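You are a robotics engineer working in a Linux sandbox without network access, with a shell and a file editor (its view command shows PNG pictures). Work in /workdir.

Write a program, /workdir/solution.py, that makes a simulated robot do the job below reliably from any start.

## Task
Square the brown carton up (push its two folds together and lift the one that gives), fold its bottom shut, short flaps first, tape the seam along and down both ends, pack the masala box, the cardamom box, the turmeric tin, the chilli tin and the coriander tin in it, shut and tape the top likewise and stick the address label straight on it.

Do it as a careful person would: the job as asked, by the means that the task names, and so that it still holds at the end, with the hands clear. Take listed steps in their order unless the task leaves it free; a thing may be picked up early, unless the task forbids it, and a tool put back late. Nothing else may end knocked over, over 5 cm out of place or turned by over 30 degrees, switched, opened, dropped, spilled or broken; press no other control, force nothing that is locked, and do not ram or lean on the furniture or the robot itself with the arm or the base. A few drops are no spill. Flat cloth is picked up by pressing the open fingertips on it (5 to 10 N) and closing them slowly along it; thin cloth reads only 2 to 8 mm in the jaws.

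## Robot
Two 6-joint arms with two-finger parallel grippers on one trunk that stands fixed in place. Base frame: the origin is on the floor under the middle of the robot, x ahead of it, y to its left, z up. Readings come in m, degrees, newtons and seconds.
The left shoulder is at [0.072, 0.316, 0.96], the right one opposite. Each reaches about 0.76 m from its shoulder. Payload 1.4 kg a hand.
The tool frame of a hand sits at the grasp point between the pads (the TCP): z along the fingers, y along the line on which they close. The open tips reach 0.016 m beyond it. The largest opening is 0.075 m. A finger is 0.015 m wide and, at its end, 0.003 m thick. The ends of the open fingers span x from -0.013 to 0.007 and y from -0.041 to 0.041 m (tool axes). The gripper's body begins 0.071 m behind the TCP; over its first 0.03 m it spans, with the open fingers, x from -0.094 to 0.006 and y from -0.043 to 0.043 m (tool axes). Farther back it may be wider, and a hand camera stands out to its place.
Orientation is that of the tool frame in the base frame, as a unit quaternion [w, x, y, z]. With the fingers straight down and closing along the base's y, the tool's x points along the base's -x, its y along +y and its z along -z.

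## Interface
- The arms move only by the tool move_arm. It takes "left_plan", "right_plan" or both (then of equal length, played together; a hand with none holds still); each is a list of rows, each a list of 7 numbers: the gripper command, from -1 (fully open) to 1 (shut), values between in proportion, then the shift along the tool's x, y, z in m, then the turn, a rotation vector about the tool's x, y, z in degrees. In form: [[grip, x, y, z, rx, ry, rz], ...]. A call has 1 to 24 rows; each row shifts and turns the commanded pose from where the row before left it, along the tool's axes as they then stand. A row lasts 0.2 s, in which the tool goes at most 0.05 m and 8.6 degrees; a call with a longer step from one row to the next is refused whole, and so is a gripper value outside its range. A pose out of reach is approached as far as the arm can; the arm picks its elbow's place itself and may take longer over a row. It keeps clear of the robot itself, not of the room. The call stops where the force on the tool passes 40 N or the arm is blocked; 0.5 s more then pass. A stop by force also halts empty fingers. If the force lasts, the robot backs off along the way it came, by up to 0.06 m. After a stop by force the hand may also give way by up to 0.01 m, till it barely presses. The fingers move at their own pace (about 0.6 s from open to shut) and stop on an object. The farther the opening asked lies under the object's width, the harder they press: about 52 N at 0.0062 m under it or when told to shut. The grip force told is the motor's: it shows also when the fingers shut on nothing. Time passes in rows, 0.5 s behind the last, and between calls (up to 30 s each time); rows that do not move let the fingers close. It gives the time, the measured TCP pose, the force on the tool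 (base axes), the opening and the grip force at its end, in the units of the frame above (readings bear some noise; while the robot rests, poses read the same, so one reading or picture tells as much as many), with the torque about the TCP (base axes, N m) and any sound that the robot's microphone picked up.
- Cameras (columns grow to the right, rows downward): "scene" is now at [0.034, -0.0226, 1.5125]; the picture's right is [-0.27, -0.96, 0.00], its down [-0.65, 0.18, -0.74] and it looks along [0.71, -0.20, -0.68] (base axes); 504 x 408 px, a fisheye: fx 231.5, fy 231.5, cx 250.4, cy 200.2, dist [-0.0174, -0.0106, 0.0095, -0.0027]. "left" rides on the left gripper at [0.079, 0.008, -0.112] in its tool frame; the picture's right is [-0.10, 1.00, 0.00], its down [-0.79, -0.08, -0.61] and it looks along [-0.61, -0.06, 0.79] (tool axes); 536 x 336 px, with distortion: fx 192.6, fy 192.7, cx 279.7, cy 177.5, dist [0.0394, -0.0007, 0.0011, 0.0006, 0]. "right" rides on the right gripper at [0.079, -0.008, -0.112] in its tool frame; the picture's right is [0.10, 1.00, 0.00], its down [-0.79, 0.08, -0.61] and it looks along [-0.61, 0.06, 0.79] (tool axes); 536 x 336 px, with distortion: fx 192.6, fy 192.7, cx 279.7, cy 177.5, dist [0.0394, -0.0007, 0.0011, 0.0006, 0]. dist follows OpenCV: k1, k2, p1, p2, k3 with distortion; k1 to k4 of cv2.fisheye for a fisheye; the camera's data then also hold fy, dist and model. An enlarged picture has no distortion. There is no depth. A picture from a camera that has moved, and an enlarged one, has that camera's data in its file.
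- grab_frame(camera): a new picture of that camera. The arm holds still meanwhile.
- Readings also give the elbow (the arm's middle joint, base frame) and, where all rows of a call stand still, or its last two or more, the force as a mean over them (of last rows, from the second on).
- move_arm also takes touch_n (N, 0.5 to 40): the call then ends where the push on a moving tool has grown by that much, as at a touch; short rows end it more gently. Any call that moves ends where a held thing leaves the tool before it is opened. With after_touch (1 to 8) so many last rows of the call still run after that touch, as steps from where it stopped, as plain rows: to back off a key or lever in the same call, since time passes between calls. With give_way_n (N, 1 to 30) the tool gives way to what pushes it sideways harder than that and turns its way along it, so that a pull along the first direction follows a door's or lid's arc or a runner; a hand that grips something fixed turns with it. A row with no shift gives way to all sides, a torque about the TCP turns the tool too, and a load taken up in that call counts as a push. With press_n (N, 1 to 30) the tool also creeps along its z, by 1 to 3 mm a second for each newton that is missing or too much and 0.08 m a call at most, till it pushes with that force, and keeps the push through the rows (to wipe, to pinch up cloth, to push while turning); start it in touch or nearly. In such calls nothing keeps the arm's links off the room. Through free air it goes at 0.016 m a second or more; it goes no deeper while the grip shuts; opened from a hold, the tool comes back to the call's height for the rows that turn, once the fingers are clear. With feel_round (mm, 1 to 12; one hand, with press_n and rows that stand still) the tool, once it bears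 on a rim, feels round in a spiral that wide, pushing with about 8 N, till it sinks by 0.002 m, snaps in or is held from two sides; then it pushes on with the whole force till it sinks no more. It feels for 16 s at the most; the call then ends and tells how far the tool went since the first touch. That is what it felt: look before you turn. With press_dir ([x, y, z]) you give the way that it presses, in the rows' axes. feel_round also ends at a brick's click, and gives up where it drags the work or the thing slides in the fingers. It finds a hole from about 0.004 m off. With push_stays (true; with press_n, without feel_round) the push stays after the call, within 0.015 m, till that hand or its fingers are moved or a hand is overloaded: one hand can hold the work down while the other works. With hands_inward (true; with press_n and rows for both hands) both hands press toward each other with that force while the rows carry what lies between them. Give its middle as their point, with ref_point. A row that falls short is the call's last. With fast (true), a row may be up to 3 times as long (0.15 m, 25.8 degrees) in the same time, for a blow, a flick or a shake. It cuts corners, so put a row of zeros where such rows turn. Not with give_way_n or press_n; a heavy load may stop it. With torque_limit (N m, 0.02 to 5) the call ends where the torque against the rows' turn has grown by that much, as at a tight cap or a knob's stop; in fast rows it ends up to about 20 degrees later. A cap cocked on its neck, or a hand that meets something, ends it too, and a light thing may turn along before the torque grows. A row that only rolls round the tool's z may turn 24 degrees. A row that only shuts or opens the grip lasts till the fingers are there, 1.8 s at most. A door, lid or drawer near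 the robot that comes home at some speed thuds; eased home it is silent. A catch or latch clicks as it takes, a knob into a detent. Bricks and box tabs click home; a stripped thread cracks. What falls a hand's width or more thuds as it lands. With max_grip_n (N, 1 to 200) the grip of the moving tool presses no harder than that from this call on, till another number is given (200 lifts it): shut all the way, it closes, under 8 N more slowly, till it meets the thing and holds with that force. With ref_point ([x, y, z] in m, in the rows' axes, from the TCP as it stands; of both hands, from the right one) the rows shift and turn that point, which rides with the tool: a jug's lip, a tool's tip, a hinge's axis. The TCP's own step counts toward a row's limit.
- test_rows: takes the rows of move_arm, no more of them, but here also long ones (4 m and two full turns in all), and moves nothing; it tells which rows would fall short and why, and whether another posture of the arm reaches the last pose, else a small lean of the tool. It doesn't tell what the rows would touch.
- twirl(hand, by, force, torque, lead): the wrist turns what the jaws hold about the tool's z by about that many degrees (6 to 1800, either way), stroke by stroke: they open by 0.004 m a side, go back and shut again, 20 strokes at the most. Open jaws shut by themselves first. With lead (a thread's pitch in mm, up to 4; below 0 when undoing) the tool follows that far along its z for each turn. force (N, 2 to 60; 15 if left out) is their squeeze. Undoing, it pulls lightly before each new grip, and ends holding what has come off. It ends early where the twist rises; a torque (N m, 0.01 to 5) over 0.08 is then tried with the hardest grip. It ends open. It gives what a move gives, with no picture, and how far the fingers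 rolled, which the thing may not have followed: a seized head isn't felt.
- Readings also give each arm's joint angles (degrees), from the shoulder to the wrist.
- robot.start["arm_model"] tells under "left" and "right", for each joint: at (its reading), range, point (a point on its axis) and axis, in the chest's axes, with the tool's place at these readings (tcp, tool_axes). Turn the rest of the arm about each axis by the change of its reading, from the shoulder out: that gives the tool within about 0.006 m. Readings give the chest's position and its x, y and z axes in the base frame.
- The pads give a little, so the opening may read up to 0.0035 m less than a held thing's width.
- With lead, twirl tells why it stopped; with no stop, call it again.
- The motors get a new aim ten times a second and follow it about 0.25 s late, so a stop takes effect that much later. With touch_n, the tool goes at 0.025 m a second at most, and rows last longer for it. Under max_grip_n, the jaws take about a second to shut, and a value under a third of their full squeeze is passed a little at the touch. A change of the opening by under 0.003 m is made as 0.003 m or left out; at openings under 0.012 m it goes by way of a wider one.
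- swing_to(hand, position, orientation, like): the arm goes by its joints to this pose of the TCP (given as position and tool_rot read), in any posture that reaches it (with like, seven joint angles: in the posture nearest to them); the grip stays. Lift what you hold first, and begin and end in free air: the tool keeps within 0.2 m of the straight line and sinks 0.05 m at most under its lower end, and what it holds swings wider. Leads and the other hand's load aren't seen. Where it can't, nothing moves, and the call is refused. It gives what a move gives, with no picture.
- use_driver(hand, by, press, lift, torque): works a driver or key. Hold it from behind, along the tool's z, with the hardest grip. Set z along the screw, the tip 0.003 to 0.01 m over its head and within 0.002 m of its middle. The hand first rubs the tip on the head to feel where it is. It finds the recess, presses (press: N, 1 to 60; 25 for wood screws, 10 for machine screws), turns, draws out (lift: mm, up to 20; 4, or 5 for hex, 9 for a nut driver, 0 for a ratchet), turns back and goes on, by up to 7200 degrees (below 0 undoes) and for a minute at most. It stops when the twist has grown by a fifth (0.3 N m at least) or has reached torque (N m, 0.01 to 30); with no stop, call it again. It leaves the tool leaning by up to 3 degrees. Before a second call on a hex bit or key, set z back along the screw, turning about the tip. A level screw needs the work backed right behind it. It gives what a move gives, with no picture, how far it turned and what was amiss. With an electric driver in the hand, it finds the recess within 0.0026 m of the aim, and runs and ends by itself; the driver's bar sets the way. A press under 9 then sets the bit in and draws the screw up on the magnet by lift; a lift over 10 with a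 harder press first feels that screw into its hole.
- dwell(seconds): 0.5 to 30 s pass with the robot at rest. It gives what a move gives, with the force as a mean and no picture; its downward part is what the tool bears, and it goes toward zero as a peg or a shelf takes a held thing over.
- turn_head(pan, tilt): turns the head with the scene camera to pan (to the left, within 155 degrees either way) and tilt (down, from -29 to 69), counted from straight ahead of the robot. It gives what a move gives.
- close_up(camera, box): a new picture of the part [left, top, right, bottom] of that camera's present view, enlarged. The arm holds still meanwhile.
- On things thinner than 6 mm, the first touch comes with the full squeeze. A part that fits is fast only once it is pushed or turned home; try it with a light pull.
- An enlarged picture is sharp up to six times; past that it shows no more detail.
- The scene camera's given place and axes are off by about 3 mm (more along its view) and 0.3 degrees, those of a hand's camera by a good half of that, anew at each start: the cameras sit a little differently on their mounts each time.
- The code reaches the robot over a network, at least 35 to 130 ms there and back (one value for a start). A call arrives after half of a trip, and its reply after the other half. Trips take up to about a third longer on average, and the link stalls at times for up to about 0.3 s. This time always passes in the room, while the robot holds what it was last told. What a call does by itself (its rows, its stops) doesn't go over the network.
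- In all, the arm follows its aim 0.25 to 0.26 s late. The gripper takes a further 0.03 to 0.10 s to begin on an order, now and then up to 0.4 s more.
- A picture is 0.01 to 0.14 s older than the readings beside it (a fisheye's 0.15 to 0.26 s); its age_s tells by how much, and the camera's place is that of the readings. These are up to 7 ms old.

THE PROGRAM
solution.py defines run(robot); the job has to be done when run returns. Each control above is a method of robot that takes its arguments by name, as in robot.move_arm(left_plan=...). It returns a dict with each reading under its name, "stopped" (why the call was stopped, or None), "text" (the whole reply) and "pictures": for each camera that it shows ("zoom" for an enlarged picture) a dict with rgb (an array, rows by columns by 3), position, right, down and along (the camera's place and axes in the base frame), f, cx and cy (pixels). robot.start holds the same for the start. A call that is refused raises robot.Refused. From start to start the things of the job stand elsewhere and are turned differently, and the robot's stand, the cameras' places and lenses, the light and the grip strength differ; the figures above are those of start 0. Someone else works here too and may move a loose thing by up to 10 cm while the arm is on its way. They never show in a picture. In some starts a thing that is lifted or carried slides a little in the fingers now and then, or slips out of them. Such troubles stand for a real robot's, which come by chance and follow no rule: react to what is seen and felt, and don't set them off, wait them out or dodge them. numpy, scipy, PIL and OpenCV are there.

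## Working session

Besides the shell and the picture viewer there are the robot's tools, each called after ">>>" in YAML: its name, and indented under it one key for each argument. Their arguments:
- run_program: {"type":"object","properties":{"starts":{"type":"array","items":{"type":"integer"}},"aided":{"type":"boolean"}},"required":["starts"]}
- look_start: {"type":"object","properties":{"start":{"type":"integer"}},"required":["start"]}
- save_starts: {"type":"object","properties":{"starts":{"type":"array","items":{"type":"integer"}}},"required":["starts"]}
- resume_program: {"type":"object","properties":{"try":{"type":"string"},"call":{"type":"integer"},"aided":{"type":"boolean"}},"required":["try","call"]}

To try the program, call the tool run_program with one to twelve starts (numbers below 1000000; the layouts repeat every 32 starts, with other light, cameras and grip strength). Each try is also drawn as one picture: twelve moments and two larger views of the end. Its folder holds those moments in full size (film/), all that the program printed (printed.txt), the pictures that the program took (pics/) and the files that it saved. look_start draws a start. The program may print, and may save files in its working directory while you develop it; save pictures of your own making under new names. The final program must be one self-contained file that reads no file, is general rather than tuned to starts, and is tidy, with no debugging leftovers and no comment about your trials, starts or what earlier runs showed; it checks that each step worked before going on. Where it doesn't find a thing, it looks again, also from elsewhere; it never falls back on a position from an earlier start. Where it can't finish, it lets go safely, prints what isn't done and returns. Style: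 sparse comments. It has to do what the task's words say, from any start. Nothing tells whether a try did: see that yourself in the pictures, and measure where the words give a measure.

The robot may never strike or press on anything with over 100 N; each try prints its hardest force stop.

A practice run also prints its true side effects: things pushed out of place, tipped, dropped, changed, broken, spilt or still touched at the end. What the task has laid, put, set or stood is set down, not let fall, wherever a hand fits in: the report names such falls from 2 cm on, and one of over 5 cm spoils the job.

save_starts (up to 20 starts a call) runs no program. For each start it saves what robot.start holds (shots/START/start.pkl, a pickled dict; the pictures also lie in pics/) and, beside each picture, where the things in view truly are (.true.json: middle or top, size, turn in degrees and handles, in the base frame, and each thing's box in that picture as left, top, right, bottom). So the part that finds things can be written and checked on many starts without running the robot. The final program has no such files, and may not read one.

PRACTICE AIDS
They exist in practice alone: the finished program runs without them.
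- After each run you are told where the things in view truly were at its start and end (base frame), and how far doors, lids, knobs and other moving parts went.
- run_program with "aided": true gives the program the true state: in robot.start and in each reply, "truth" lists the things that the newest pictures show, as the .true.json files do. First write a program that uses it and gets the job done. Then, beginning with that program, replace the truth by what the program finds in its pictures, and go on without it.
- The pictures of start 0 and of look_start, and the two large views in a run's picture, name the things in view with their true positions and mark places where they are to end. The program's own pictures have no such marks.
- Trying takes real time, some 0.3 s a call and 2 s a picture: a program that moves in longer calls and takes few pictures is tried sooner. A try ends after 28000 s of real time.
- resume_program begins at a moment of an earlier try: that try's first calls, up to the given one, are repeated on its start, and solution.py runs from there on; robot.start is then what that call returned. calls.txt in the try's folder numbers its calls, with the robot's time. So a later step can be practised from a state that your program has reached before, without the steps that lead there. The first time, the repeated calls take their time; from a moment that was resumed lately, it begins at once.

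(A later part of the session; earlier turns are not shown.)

```bash
cd /workdir/dev; ls -la; wc -l base.py see.py job.py dbg.py e1.py; cat upto; cat mk.sh; cat e1.py; cat dbg.py
```

```text
total 268
drwxr-xr-x 3 agent agent  4096 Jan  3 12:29 .
drwxr-xr-x 8 agent agent  4096 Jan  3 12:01 ..
-rw-r--r-- 1 agent agent 17938 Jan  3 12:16 base.py
-rw-r--r-- 1 agent agent  7092 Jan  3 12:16 dbg.py
-rw-r--r-- 1 agent agent   263 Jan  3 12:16 e1.py
-rw-r--r-- 1 agent agent   391 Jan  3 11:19 e2.py
-rw-r--r-- 1 agent agent   303 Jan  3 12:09 e3.py
-rw-r--r-- 1 agent agent   547 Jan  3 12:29 ed.py
-rw-r--r-- 1 agent agent 64285 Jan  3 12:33 job.py
-rw-r--r-- 1 agent agent  1595 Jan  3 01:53 lay.py
-rwxr-xr-x 1 agent agent   188 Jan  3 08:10 mk.sh
-rw-r--r-- 1 agent agent   468 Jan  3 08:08 off.py
-rw-r--r-- 1 agent agent   722 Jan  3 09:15 offjob.py
-rw-r--r-- 1 agent agent   596 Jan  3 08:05 offsee.py
drwxr-xr-x 2 agent agent  4096 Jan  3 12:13 old
-rw-r--r-- 1 agent agent 19508 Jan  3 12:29 see.py
-rw-r--r-- 1 agent agent   852 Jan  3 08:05 t24.py
-rw-r--r-- 1 agent agent   431 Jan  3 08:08 t25.py
-rw-r--r-- 1 agent agent  1327 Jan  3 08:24 t26.py
-rw-r--r-- 1 agent agent  1451 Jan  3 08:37 t27.py
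-rw-r--r-- 1 agent agent  1334 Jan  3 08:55 t28.py
-rw-r--r-- 1 agent agent   305 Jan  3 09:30 t29.py
-rw-r--r-- 1 agent agent   659 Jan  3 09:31 t30.py
-rw-r--r-- 1 agent agent  1237 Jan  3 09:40 t31.py
-rw-r--r-- 1 agent agent  1188 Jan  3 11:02 t32.py
-rw-r--r-- 1 agent agent   928 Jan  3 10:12 t33.py
-rw-r--r-- 1 agent agent   590 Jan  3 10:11 t34.py
-rw-r--r-- 1 agent agent   919 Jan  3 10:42 t35.py
-rw-r--r-- 1 agent agent   777 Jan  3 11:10 t36.py
-rw-r--r-- 1 agent agent   821 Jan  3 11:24 t37.py
-rw-r--r-- 1 agent agent   972 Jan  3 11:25 t38.py
-rw-r--r-- 1 agent agent   536 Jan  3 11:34 t39.py
-rw-r--r-- 1 agent agent  1121 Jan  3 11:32 t40.py
-rw-r--r-- 1 agent agent  1545 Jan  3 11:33 t41.py
-rw-r--r-- 1 agent agent   791 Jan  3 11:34 t42.py
-rw-r--r-- 1 agent agent   666 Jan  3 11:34 t43.py
-rw-r--r-- 1 agent agent   286 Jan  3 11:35 t44.py
-rw-r--r-- 1 agent agent   981 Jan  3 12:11 t45.py
-rw-r--r-- 1 agent agent   989 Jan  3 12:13 t46.py
-rw-r--r-- 1 agent agent   779 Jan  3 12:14 t47.py
-rw-r--r-- 1 agent agent   966 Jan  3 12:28 t48.py
-rw-r--r-- 1 agent agent  1452 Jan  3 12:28 t49.py
-rwxr-xr-x 1 agent agent   150 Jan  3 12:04 upto
   394 base.py
   367 see.py
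  1290 job.py
   125 dbg.py
     3 e1.py
  2179 total
#!/bin/bash
# usage: upto STAGE [tags to look at]
cd /workdir/dev; echo "LAST = '$1'; PEEK = '$2'.split()" > /tmp/last.py; ./mk.sh e1.py /tmp/last.py
#!/bin/bash
cd /workdir/dev; cat base.py see.py job.py dbg.py "$@" > /workdir/solution.py; python3 -m py_compile /workdir/solution.py; python3 -m pyflakes /workdir/solution.py 2>/dev/null
ALL = ['survey', 'square', 'park_gun', 'stand_tube', 'crease_flaps', 'shut_bottom', 'tape_seam', 'turn_over', 'spread_flaps', 'pack', 'shut_top', 'tape_seam2', 'return_gun', 'turn_box', 'peel_label', 'lay_label']
def run(robot):
    stages(Job(robot), ALL, LAST)

# ---- development helpers ----
from PIL import Image
import pickle, time, glob, copy, sys
np.set_printoptions(precision=4, suppress=True, linewidth=200)
NPIC = [0]
def shot(b, v, reply=None):
    NPIC[0] += 1
    f = sys._getframe(2); names = []
    while f and len(names) < 1:
        if f.f_code.co_name not in ('search', 'find', '<lambda>', 'look', 'glance'): names.append(f.f_code.co_name)
        f = f.f_back
    name = 'p%03d_%s' % (NPIC[0], names[0])
    Image.fromarray(v.rgb).save(name + '.png')
    if reply and reply.get('truth'): b.last['truth'] = reply['truth']
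    d = {k: getattr(v, k) for k in ('o', 'R', 'K', 'fisheye', 'dist', 'blue')}
    d.update(truth=reply and reply.get('truth'), q=(b.L.q, b.R.q), gap=(b.L.gap, b.R.gap), free=np.packbits(v.free > 0))
    pickle.dump(d, open(name + '.pkl', 'wb'))
PEEK = ()
def st(b, tag, *arms):
    if tag in PEEK: b.look((arms or (b.R,))[0].p - 0.05 * Z, 85)
    for a in arms or (b.L, b.R):
        print('  ', tag, a.name[0], 't%.0f' % b.last['t'], mm(a.p), 'e', mm(a.p - a.cp), 'F', mm(a.force / 1000), 'gap %.1f' % (1000 * a.gap))
def tr(b, *keys):
    out = []
    for t in b.last.get('truth') or []:
        n = t['name'].replace('brown carton ', '')
        if 'now' in t and 'now' in keys and not (abs(t['now']) < 2.5 or 'wall' in n and abs(t['now'] - 90) < 3.5): out.append('%s=%.0f' % (''.join(w[0] for w in n.split()), t['now']))
        elif t['name'] in keys: out.append('%s %s/%.0f/%s' % (n, mm(t.get('centre', t.get('top'))), t.get('yaw'), t.get('tilt')))
    if out: print('   T:', ' '.join(sorted(out)))
def thing(b, name):
    for t in b.last.get('truth') or []:
        if t['name'] == name: return t
def err(b, name, pose):
    t = thing(b, name if name not in ('flat', 'tube', 'box') else 'brown carton'); more = ''
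    if not t: return print('seen', name, np.round(pose, 3)) if 'gun' not in name else None
    c, yaw = np.array(t['centre']), t['yaw']
    if name in ('flat', 'tube'):
        yaw += 90; c = c - 0.075 * yawed(yaw) @ Y
        w = thing(b, 'brown carton left wall') or thing(b, 'brown carton right wall'); more = w and w['now']
    if name == 'address label': yaw += 90
    if name == 'box':
        d = min((s * 0.0765 * yawed(yaw - pose[3]) @ Y for s in (1, -1)), key=lambda d: np.linalg.norm((c + d)[:2] - pose[:2])); c = c + d; more = t['tilt']
    e = (1000 * (pose[:2] - c[:2])).round()
    if name not in ('box', 'tube', 'flat'):
        if np.abs(e).max() < 5.5 and ('tin' in name or abs(wrap(pose[2] - yaw, 180)) < 6): return
    print('seen', name, mm(pose[:2]), mm(pose[2:] / 1000), 'err', mm(e / 1000), round(wrap(pose[2] - yaw, 180), 1), more)
def truebox(b):
    t = thing(b, 'brown carton')
    if not t: return b.box
    c = np.array(t['centre']); k = min((t['yaw'], t['yaw'] + 180), key=lambda a: abs(wrap(a - b.box.yaw)))
    n = yawed(k - 90) @ X
    c = min((c + s * 0.0765 * n for s in (1, -1)), key=lambda p: np.linalg.norm((p - b.box.c)[:2]))
    return Box(*c[:2], k, b.box.c[2])
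def gunerr(b):
    g = thing(b, 'red tape gun')
    if not g: return ''
    c, h = np.array(g['centre']), np.array(g['handles'][0])
    ec, eh = c - b.on_gun(vec(0, 0, 0.029)), h - b.on_gun(vec(-0.0927, -0.0178, 0.029))
    e = ec + 1.5 * (ec - eh)
    return 'err ' + mm(b.box.local(b.box.c + e)) + ' true ' + mm(truebox(b).local(b.on_gun(ROLLER) + e))
def mm(v): return ','.join('%d' % round(1000 * x) for x in v)
def intrue(b, name, s, w):
    t = thing(b, name)
    if t: print('   inside', name, mm(truebox(b).local(np.array(t['centre'])) - (s, w, -0.077)), round(wrap(t['yaw'] - b.box.yaw, 180)), t.get('tilt'))
_take = Body.take
_KNOWN = ('stopped', 'text', 'truth', 'pictures', 'chest', 'head pan', '_position', '_tool_rot', '_contact_force', '_mean force', '_wrist_torque', '_finger_gap', '_gripper_force', '_joint angles', '_elbow', 'joints allow', 'stops so far')
def _logtake(self, r):
    for k in r:
        if k != 't' and not any(s in k for s in _KNOWN) and not (k == 'heard' and set(r[k].split(', ')) == {'rip'}): print('   [t=%s] %s: %s' % (r.get('t'), k, r[k]))
    if r.get('stopped'): print('   [t=%s] STOP %s' % (r.get('t'), r['stopped'].split(';')[0].split('(the read')[0]))
    return _take(self, r)
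Body.take = _logtake
_route = Body.route
def _logroute(self, arm, goal, gap, **k):
    way = _route(self, arm, goal, gap, **k)
    Q = np.vstack([np.linspace(a, b, 2 + int(np.abs(b - a).max() / 0.07)) for a, b in zip(way, way[1:])])
    r = self.room(arm, Q, gap)
    if r.min() < min(r[0], r[-1], 0.015) - 0.006 or r[-1] < -0.004: print('   TIGHT route', arm.name, r[[0, r.argmin(), -1]].round(3), sys._getframe(2).f_code.co_name)
    return way
Body.route = _logroute
class Counted:
    def __init__(self, robot): self.__dict__.update(real=robot, n=0)
    def __getattr__(self, k):
        v = getattr(self.real, k)
        if k in ('start', 'Refused'): return v
        def call(*a, **kw):
            self.n += 1
            return v(*a, **kw)
        return call
def _key(b): return np.r_[b.last['t'] * 0.002, b.L.p, b.R.p]
def mark(b, name):
    b.go(b.R)
    d = {k: v for k, v in b.__dict__.items() if k not in ('robot', 'L', 'R', 'last', 'whole', 'box', 'picture')}
    d['whole'] = {k: getattr(b.whole, k) for k in ('o', 'R', 'K', 'fisheye', 'dist', 'blue', 'rgb')}
    if getattr(b, 'box', None): d['box'] = (*b.box.c[:2], b.box.yaw, b.box.c[2])
    arms = [{k: getattr(x, k) for k in ('cp', 'cR', 'sent', 'trim', 'twist', 'grip', 'load')} for x in (b.L, b.R)]
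    pickle.dump((_key(b), name, d, arms, b.robot.n), open('mark_%03d_%s.pkl' % (b.robot.n, name), 'wb'))
    print('== %s @%d t=%.0f cpu=%.0f' % (name, b.robot.n, b.last['t'], time.process_time()))
def resume(b):
    b.robot = Counted(b.robot)
    if b.last['t'] < 0.5: return None
    best = min(((np.abs(m[0] - _key(b)).sum(), i, m) for i, m in enumerate(pickle.load(open(f, 'rb')) for f in sorted(glob.glob('/workdir/runs/*/mark_*.pkl'))[::-1][:500])), key=lambda k: (round(k[0], 3), k[1]))
    _, name, d, arms, b.robot.n = best[2]
    w = Picture.__new__(Picture); w.__dict__.update(d['whole']); d['whole'] = w
    if 'box' in d: d['box'] = Box(*d['box'])
    d['blocks']['trunk'] = b.blocks['trunk']
    x, low, high = d['card']; d['blocks']['card'] = [(vec(x, (low + high) / 2, TABLE) + rot(Y, 20) @ (0.06, 0, 0.15), rot(Y, 20), vec(0.12, high - low, 0.3))]
    if 'box' in d and d['box'].c[2] < 0.87: d['box'].c[2] = RIM
    b.__dict__.update(d)
    for x, s in zip((b.L, b.R), arms): x.__dict__.update(s)
    print('resumed after', name, round(best[0], 4))
    return name
import builtins
LOG = open('log.txt', 'w')
def print(*a, **k):
    builtins.print(*a, file=LOG, flush=True)
def stages(b, names, last=None):
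    done = resume(b)
    for name in names[names.index(done) + 1 if done else 0:]:
        try: getattr(b, name.rstrip('0123456789'))()
        except (Failed, Upset) as e:
            builtins.print('FAILED', name, e); print('FAILED', name, e); b.look(vec(0.42, 0, 0.8), 110); tr(b, 'now', 'brown carton'); return
        mark(b, name)
        if name == last: return
```

```bash
cd /workdir/dev; cat base.py
```

```text
from contextlib import suppress
from functools import lru_cache, partial

import numpy as np
import cv2
from scipy.spatial.transform import Rotation as Rot
from scipy.optimize import least_squares

TABLE = 0.74
X, Y, Z = np.eye(3)
SWEEP = np.array([1.0, 1.0, 0.8, 0.5, 0.5, 0.3])
STIFFNESS = np.array([350.0, 350.0, 350.0, 10.0, 11.0, 10.0])


def vec(*a):
    return np.array(a, float)


def unit(v):
    v = np.asarray(v, float)
    return v / np.linalg.norm(v)


def rot(axis, deg):
    return Rot.from_rotvec(unit(axis) * np.radians(deg)).as_matrix()


def turn_between(Ra, Rb):
    return Rot.from_matrix(Ra.T @ Rb).as_rotvec(degrees=True)


def tool(z, x):
    """Tool frame with the fingers along z and the camera on the side of x."""
    z = unit(z)
    x = unit(np.asarray(x, float) - z * np.dot(x, z))
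    return np.column_stack([x, np.cross(z, x), z])


def down(yaw=0.0):
    return rot(Z, yaw) @ tool(-Z, -X)


def wrap(a, period=360.0):
    return (a + period / 2) % period - period / 2


def heading(v):
    return np.degrees(np.arctan2(v[1], v[0]))


def sincos(deg):
    return np.sin(np.radians(deg)), np.cos(np.radians(deg))


def yawed(deg):
    s, c = sincos(deg)
    return np.array([[c, -s, 0], [s, c, 0], [0, 0, 1.0]])


def lifted(p, z):
    return vec(p[0], p[1], z)


class Chain:
    def __init__(self, model, chest, side):
        used = [0, 1, 3, 4, 5, 6]
        self.side = side
        self.at = np.radians(np.array(model['at'])[used])
        self.limits = np.radians(np.array(model['range'])[used])
        self.points = np.array(model['point'])[used] + chest
        self.axes = np.array([unit(a) for a in np.array(model['axis'])[used]])
        self.cross = [np.cross(np.eye(3), a) for a in self.axes]
        self.tcp = np.array(model['tcp']) + chest
        self.R = Rot.from_matrix(np.array(model['tool_axes']).T).as_matrix()
        self.level = [v[0] for v in self.fk(np.radians([[0, 0, 90, 0, 90, 0]]))]
        self.base = lifted(self.level[2][0], 0)

    def fk(self, Q):
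        """Tool positions and orientations, and the joints' points and axes, for rows of joint angles."""
        R, t, P, A = np.tile(np.eye(3), (len(Q), 1, 1)), np.zeros((len(Q), 3)), [], []
        for i in range(6):
            P.append(R @ self.points[i] + t)
            A.append(R @ self.axes[i])
            a, K = (Q[:, i] - self.at[i])[:, None, None], self.cross[i]
            R = R @ (np.eye(3) + np.sin(a) * K + (1 - np.cos(a)) * (K @ K))
            t = P[-1] - R @ self.points[i]
        return R @ self.tcp + t, R @ self.R, np.stack(P, 1), np.stack(A, 1)

    def ik(self, p, R):
        """Joint angles for one or many poses, and their margin in degrees to the limits (below 0: out of reach)."""
        tcp, flat, (_, shoulder, elbow, knuckle, wrist, _), _ = self.level
        wrist, fore, upper = lifted(wrist, knuckle[2]), knuckle - elbow, elbow[2] - shoulder[2]
        M = R @ flat.T
        w = p + M @ (wrist - tcp) - self.base
        swing = np.arctan2(w[..., 1], w[..., 0])
        c, s = np.cos(swing), np.sin(swing)
        aside = M[..., 1, :] * c[..., None] - M[..., 0, :] * s[..., None]
        pitch = np.arctan2(-M[..., 2, 0], M[..., 0, 0] * c + M[..., 1, 0] * s)
        link, long = wrist[0] - knuckle[0], np.hypot(fore[0], fore[2])
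        out = np.hypot(w[..., 0], w[..., 1]) - link * np.cos(pitch) - shoulder[0] + self.base[0]
        up = w[..., 2] + link * np.sin(pitch) - shoulder[2]
        bend = np.arccos(np.clip((out ** 2 + up ** 2 - upper ** 2 - long ** 2) / (2 * upper * long), -1, 1))
        q2 = np.arctan2(out, up) - np.arctan2(long * np.sin(bend), upper + long * np.cos(bend))
        q3 = bend + np.arctan2(fore[2], fore[0])
        q = np.stack([-self.side * swing, q2, q3, pitch - q2 - q3 + np.pi / 2, np.pi / 2 + self.side * np.arcsin(np.clip(aside[..., 0], -1, 1)),
                      self.side * np.arctan2(aside[..., 2], aside[..., 1])], -1)
        margin = np.minimum(q - self.limits[:, 0], self.limits[:, 1] - q).min(-1)
        return q, np.degrees(np.minimum(margin, 0.5 * bend - 0.12))


class Arm:
    def __init__(self, name, start):
        self.name = name
        self.side = 1 if name == 'left' else -1
        self.chain = Chain(start['arm_model'][name], np.array(start['chest position']), self.side)
        self.let_go()
        self.read(start)
        self.resync()
        self.grip = 1.0 if self.squeeze > 5 else opening(self.gap)

    def read(self, r):
        n = self.name
        w, x, y, z = r[n + '_tool_rot']
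        self.p = np.array(r[n + '_position'])
        self.R = Rot.from_quat([x, y, z, w]).as_matrix()
        self.q = np.radians(np.array(r[n + '_joint angles'])[[0, 1, 3, 4, 5, 6]])
        self.force = np.array(r.get(n + '_mean force', r[n + '_contact_force']))
        self.torque = np.array(r[n + '_wrist_torque'])
        self.gap = r[n + '_finger_gap']
        self.squeeze = r[n + '_gripper_force']

    @property
    def tip(self):
        return self.p + 0.016 * self.R[:, 2]

    def let_go(self):
        self.load, self.put_back = np.zeros((0, 4)), None

    def resync(self):
        self.cp, self.cR = self.sent = self.p, self.R
        self.trim, self.twist = np.zeros(3), np.eye(3)

    def balls(self, Q, gap, loaded=True):
        """Centres and radii of balls that cover arm, hand and load, for rows of joint angles."""
        p, R, P, A = self.chain.fk(np.atleast_2d(Q))
        hand = np.vstack([hand_spheres(gap), self.load[:None if loaded else 0]])
        joints = (p + R @ vec(-0.044, 0, -0.185), P[:, 3], P[:, 2], P[:, 1])
        links = [np.linspace(a, b, n, axis=1) for a, b, n in zip(joints, joints[1:], (3, 7, 7))]
        motor = joints[0] + 0.062 * self.side * A[:, 4]
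        centres = np.concatenate([p[:, None] + hand[:, :3] @ R.transpose(0, 2, 1), motor[:, None], *links], axis=1)
        return centres, np.r_[hand[:, 3], np.full(18, 0.038)]

    def loaded(self, p, R, *pushes):
        """The command under which the soft arm rests at p, R while it exerts each (force, at point)."""
        q = self.chain.ik(p, R)[0][None]
        p0, _, P, A = (v[0] for v in self.chain.fk(q))
        tau = sum(np.cross(A, at - P) @ force for force, at in pushes)
        p1, R1, _, _ = self.chain.fk(q + tau / STIFFNESS)
        return p + p1[0] - p0, R1[0]

    def margin(self, p, R):
        return self.chain.ik(p, R)[1]

    def leant(self, p, R, margin=5):
        """R with the fingers leant outward as far as the arm needs to reach p."""
        leans = Rot.from_rotvec(np.arange(0, 60, 1.5)[:, None] * unit(np.cross(p - self.chain.base, Z)), degrees=True).as_matrix() @ R
        return leans[np.argmax(self.margin(p, leans) > margin)]


def opening(gap):
    return float(np.clip(1 - 2 * gap / 0.075, -1, 1))


def subdivided(ways, step, turn):
    """Ways of equal length, filled in so that no row of any of them shifts or turns too far."""
    full = [[way[0]] for way in ways]
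    for k in range(1, len(ways[0])):
        legs = [(way[k][0] - way[k - 1][0], turn_between(way[k - 1][1], way[k][1])) for way in ways]
        n = max(1, *(int(np.ceil(max(np.linalg.norm(d) / step, np.linalg.norm(r) / turn) - 1e-6)) for d, r in legs))
        for rows, way, (d, r) in zip(full, ways, legs):
            (p, R, _), grip = way[k - 1], way[k][2]
            rows += [(p + d * s, R @ Rot.from_rotvec(r * s, degrees=True).as_matrix(), grip) for s in np.arange(1, n + 1) / n]
    return full


class Upset(Exception):
    """A step went wrong in a way that another try may mend."""


class Body:
    def __init__(self, robot):
        self.robot = robot
        self.L, self.R = Arm('left', robot.start), Arm('right', robot.start)
        self.last = robot.start
        self.heard = []
        self.blocks = {'table': [(vec(0.7, 0, TABLE - 0.1), np.eye(3), vec(1.0, 2.0, 0.2))],
                       'trunk': [(vec(-0.03, 0, 1.1), np.eye(3), vec(0.1, 0.12, 1.0)), (vec(0.04, 0, 0.875), np.eye(3), vec(0.232, 0.824, 0.03))]}
        self.dice = np.random.default_rng(0)

    def take(self, r):
        if 'left_position' in r:
            self.L.read(r)
            self.R.read(r)
            self.last = r
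            self.heard += str(r.get('heard', '')).split(', ')
        return r

    def move(self, paths, step=0.035, turn=7.5, rest=0, strict=True, **options):
        """Plays waypoints (position, orientation, grip) of one or both arms in step. Tells why it stopped, if it did."""
        wanted, ways = {}, []
        for a, way in paths.items():
            wanted[a] = (a.cp, a.cR, a.grip)
            ways.append([(*a.sent, a.grip)])
            for k in range(max(len(w) for w in paths.values())):
                p, R, g = (old if new is None else new for old, new in zip(wanted[a], (*way[min(k, len(way) - 1)], None, None)))
                wanted[a] = (p, a.leant(p, R, 0), g)
                ways[-1].append((p + a.trim, a.twist @ wanted[a][1], g))
        ways = [[way[0]] + [(p, a.leant(p, R, 0), g) for p, R, g in way[1:]] for a, way in zip(paths, subdivided(ways, step, turn))]
        ways = dict(zip(paths, subdivided(ways, 0.049, 8.5)))
        rows = {a: [[float(v) for v in (g, *(R0.T @ (p - p0)), *turn_between(R0, R))] for (p0, R0, _), (p, R, g) in zip(way, way[1:])]
                + [[float(way[-1][2])] + [0.0] * 6] * rest for a, way in ways.items()}
        total = len(next(iter(rows.values())))
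        size = int(np.ceil(total / np.ceil(total / 24)))
        for i in range(0, total, size):
            r = self.take(self.robot.move_arm(**{a.name + '_plan': rows[a][i:i + size] for a in paths}, **options))
            why = r['stopped'] or next((k for k in r if 'out of reach' in k), None)
            if why:
                for a in paths:
                    a.resync()
                    a.grip = rows[a][i][0]
                lost = [a for a in (self.L, self.R) if 'left the tool' in why and a.name + ' hand' in why and len(a.load)]
                for a in lost:
                    a.let_go()
                if strict or lost:
                    raise Upset(why)
                return why
        for a in paths:
            a.cp, a.cR, a.grip = np.array(wanted[a][0]), np.array(wanted[a][1]), wanted[a][2]
            a.sent = ways[a][-1][:2]
        return None

    def settle(self, *arms, pose=None, within=0.002):
        """Trims the commands till the soft arms read the wanted poses."""
        for _ in range(3):
            off = {a: pose or (a.cp, a.cR) for a in arms}
            off = {a: (p, R) for a, (p, R) in off.items()
                   if np.linalg.norm(p - a.p) > within or np.linalg.norm(turn_between(a.R, R)) > 1.2}
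            if not off:
                return
            for a, (p, R) in off.items():
                a.trim = a.trim + p - a.p
                a.twist = a.twist @ R @ a.R.T
            self.move({a: [(None,)] for a in off}, rest=1)

    def feel(self, poses, way, start=0.008, most=0.014):
        """Moves the hands in small steps along way till each bears on something. Tells how far beyond its pose that is."""
        self.move({a: [(p - start * way, *more)] for a, (p, *more) in poses.items()}, step=0.014)
        going = list(poses)
        for depth in np.arange(0.005 - start, most + 0.003, 0.005):
            before = {a: a.p for a in going}
            self.move({a: [(poses[a][0] + depth * way,)] for a in going}, rest=1)
            going = [a for a in going if (a.p - before[a]) @ way > 0.0022]
            if not going:
                break
        return {a: (a.p - poses[a][0]) @ way for a in poses}

    def other(self, arm):
        return self.R if arm is self.L else self.L

    def room(self, arm, Q, gap, beside=None, ignore=()):
        """How far the arm stays from the things and from the other arm, for rows of joint angles."""
        c, r = arm.balls(Q, gap)
        blocks = [k for name, ks in self.blocks.items() if name not in ignore for k in ks]
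        least = np.min([(outside(c, *k) - r).min(1) for k in blocks], axis=0)
        other = self.other(arm)
        c2, r2 = other.balls(other.q if beside is None else beside, other.gap)
        return np.min([least, apart(c, r, c2, r2), apart(c[:, :-17], r[:-17], c[:, -5:], r[-5:])], axis=0)

    def route(self, arm, goal, gap, wide=0.028):
        """Joint corners of a short way to the goal that keeps off everything known."""
        ends = np.array([arm.q, goal])
        tight = self.room(arm, ends, gap) - 0.004
        tips = arm.chain.fk(ends)[0]

        def lack(way):
            Q = np.vstack([np.linspace(a, b, 2 + int(np.abs(b - a).max() / 0.07)) for a, b in zip(way, way[1:])])
            near = np.linalg.norm(arm.chain.fk(Q)[0][:, None] - tips, axis=2)
            return (np.minimum(wide, (tight + 0.2 * near).min(1)) - self.room(arm, Q, gap)).max()

        def cost(way):
            return 400 * max(lack(way), 0) + sum(np.linalg.norm((b - a) * SWEEP) for a, b in zip(way, way[1:]))

        if lack(ends) <= 0:
            return ends
        low, high = (arm.chain.limits + vec(0.12, -0.12)).T
        lifts = [np.radians([0, -a, -e, 0, 0, 0]) for a in (0, 10, 25) for e in (0, 15, 30)]
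        ways = [np.array([ends[0], *np.clip(ends + d, low, high), ends[1]]) for d in lifts]
        best, way = min(((cost(w), w) for w in ways), key=lambda cw: cw[0])
        for k in range(400):
            if k >= 40 and k % 20 == 0 and lack(way) <= 0.001:
                break
            trial = way.copy()
            moved = self.dice.choice([[1, 0], [0, 1], [1, 1]])[:, None] * self.dice.normal(0, self.dice.choice([0.05, 0.15, 0.4]), 6)
            trial[1:3] = np.clip(trial[1:3] + moved, low, high)
            c = cost(trial)
            if c < best:
                best, way = c, trial
        return way

    def travel(self, goals, **options):
        """Takes arms through free air to poses (position, orientation and grip, if that changes)."""
        for a, (p, R, *grip) in goals.items():
            R = a.leant(p, R, 0)
            gap = max(a.gap, 0.0375 * (1 - grip[0])) if grip else a.gap
            for last in (False, True):
                way = self.route(a, a.chain.ik(p, R)[0], gap)
                Q = np.vstack([np.linspace(u, v, 2 + int(np.abs(v - u).max() / 0.17))[1:] for u, v in zip(way, way[1:])])
                a.trim, a.twist = np.zeros(3), np.eye(3)
                poses = list(zip(*a.chain.fk(Q)[:2]))[:-1] + [(p, R)]
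                why = self.move({a: [(*w, *grip) for w in poses]}, strict=last, **{'step': 0.045, 'turn': 8.4, **options})
                if not why:
                    break
                if 'out of reach' not in why:
                    raise Upset(why)

    def go(self, arm, p=None, R=None, grip=None, **options):
        return self.move({arm: [(p, R, grip)]}, **options)

    def play(self, *way, **options):
        return self.move({a: [poses[a] for poses in way] for a in way[0]}, **options)


class View:
    def __init__(self, pic):
        self.rgb = np.asarray(pic['rgb'])
        self.o = np.array(pic['position'], float)
        self.R = Rot.from_matrix(np.column_stack([pic['right'], pic['down'], pic['along']])).as_matrix()
        self.K = np.array([[pic['f'], 0, pic['cx']], [0, pic.get('fy', pic['f']), pic['cy']], [0, 0, 1.0]])
        self.fisheye = pic.get('model') == 'fisheye'
        self.dist = np.array(pic.get('dist', np.zeros(5)), float)

    def project(self, points):
        c = (np.asarray(points, float) - self.o) @ self.R
        flat = c.reshape(-1, 3)
        k = self.dist
        if self.fisheye:
            r = np.hypot(flat[:, 0], flat[:, 1]) + 1e-12
            t = np.arctan2(r, flat[:, 2])
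            s = t * (1 + k[0] * t ** 2 + k[1] * t ** 4 + k[2] * t ** 6 + k[3] * t ** 8) / r
            u, v = flat[:, 0] * s, flat[:, 1] * s
        else:
            x, y = (flat[:, :2] / np.maximum(flat[:, 2:], 1e-3)).T
            r2 = np.minimum(x * x + y * y, 9.0)
            s = 1 + k[0] * r2 + k[1] * r2 ** 2
            u = x * s + 2 * k[2] * x * y + k[3] * (r2 + 2 * x * x)
            v = y * s + k[2] * (r2 + 2 * y * y) + 2 * k[3] * x * y
        uv = np.stack([u * self.K[0, 0] + self.K[0, 2], v * self.K[1, 1] + self.K[1, 2]], -1)
        return uv.reshape(c.shape[:-1] + (2,))

    def rays(self, uv):
        uv = np.asarray(uv, float)
        undo = cv2.fisheye.undistortPoints if self.fisheye else cv2.undistortPoints
        n = undo(uv.reshape(-1, 1, 2), self.K, self.dist).reshape(-1, 2)
        return (np.c_[n, np.ones(len(n))] @ self.R.T).reshape(uv.shape[:-1] + (3,))

    def on_plane(self, uv, z):
        d = self.rays(uv)
        return self.o + d * (z - self.o[2]) / d[..., 2:]


@lru_cache(64)
def hand_spheres(gap):
    """Rows of x, y, z, radius in the tool frame."""
    s = []
    for z, thick in ((0.013, 0.003), (0.004, 0.006), (-0.008, 0.009), (-0.022, 0.013), (-0.038, 0.019), (-0.055, 0.026)):
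        r, back = thick / 2, -0.005 - 1.26 * (0.015 - z)
        for x in np.linspace(0.006 - r, back + r, 2 + int(-back / 0.015)):
            s += [(x, side * (gap / 2 + r), z, r) for side in (-1, 1)]
    s += [(x, y, -0.083, 0.012) for x in np.linspace(-0.085, -0.006, 6) for y in np.linspace(-0.035, 0.035, 5)]
    s += [(-0.044, 0, z, 0.032) for z in (-0.115, -0.14, -0.165)]
    s += [(0.08, 0, -0.125, 0.019), (0.055, 0, -0.13, 0.013), (0.03, 0, -0.13, 0.013), (0.005, 0, -0.13, 0.013)]
    return np.array(s)


def apart(centres, radii, others, sizes):
    """The least gap between two sets of balls, for each row."""
    d = (centres ** 2).sum(2)[:, :, None] + (others ** 2).sum(2)[:, None] - 2 * centres @ others.transpose(0, 2, 1)
    return (np.sqrt(np.maximum(d, 0)) - radii[:, None] - sizes).min((1, 2))


def outside(points, middle, axes, size):
    """Signed distance of points from a block."""
    d = np.abs((points - middle) @ axes) - np.asarray(size) / 2
    return np.linalg.norm(np.maximum(d, 0), axis=-1) + np.minimum(d.max(-1), 0)
```

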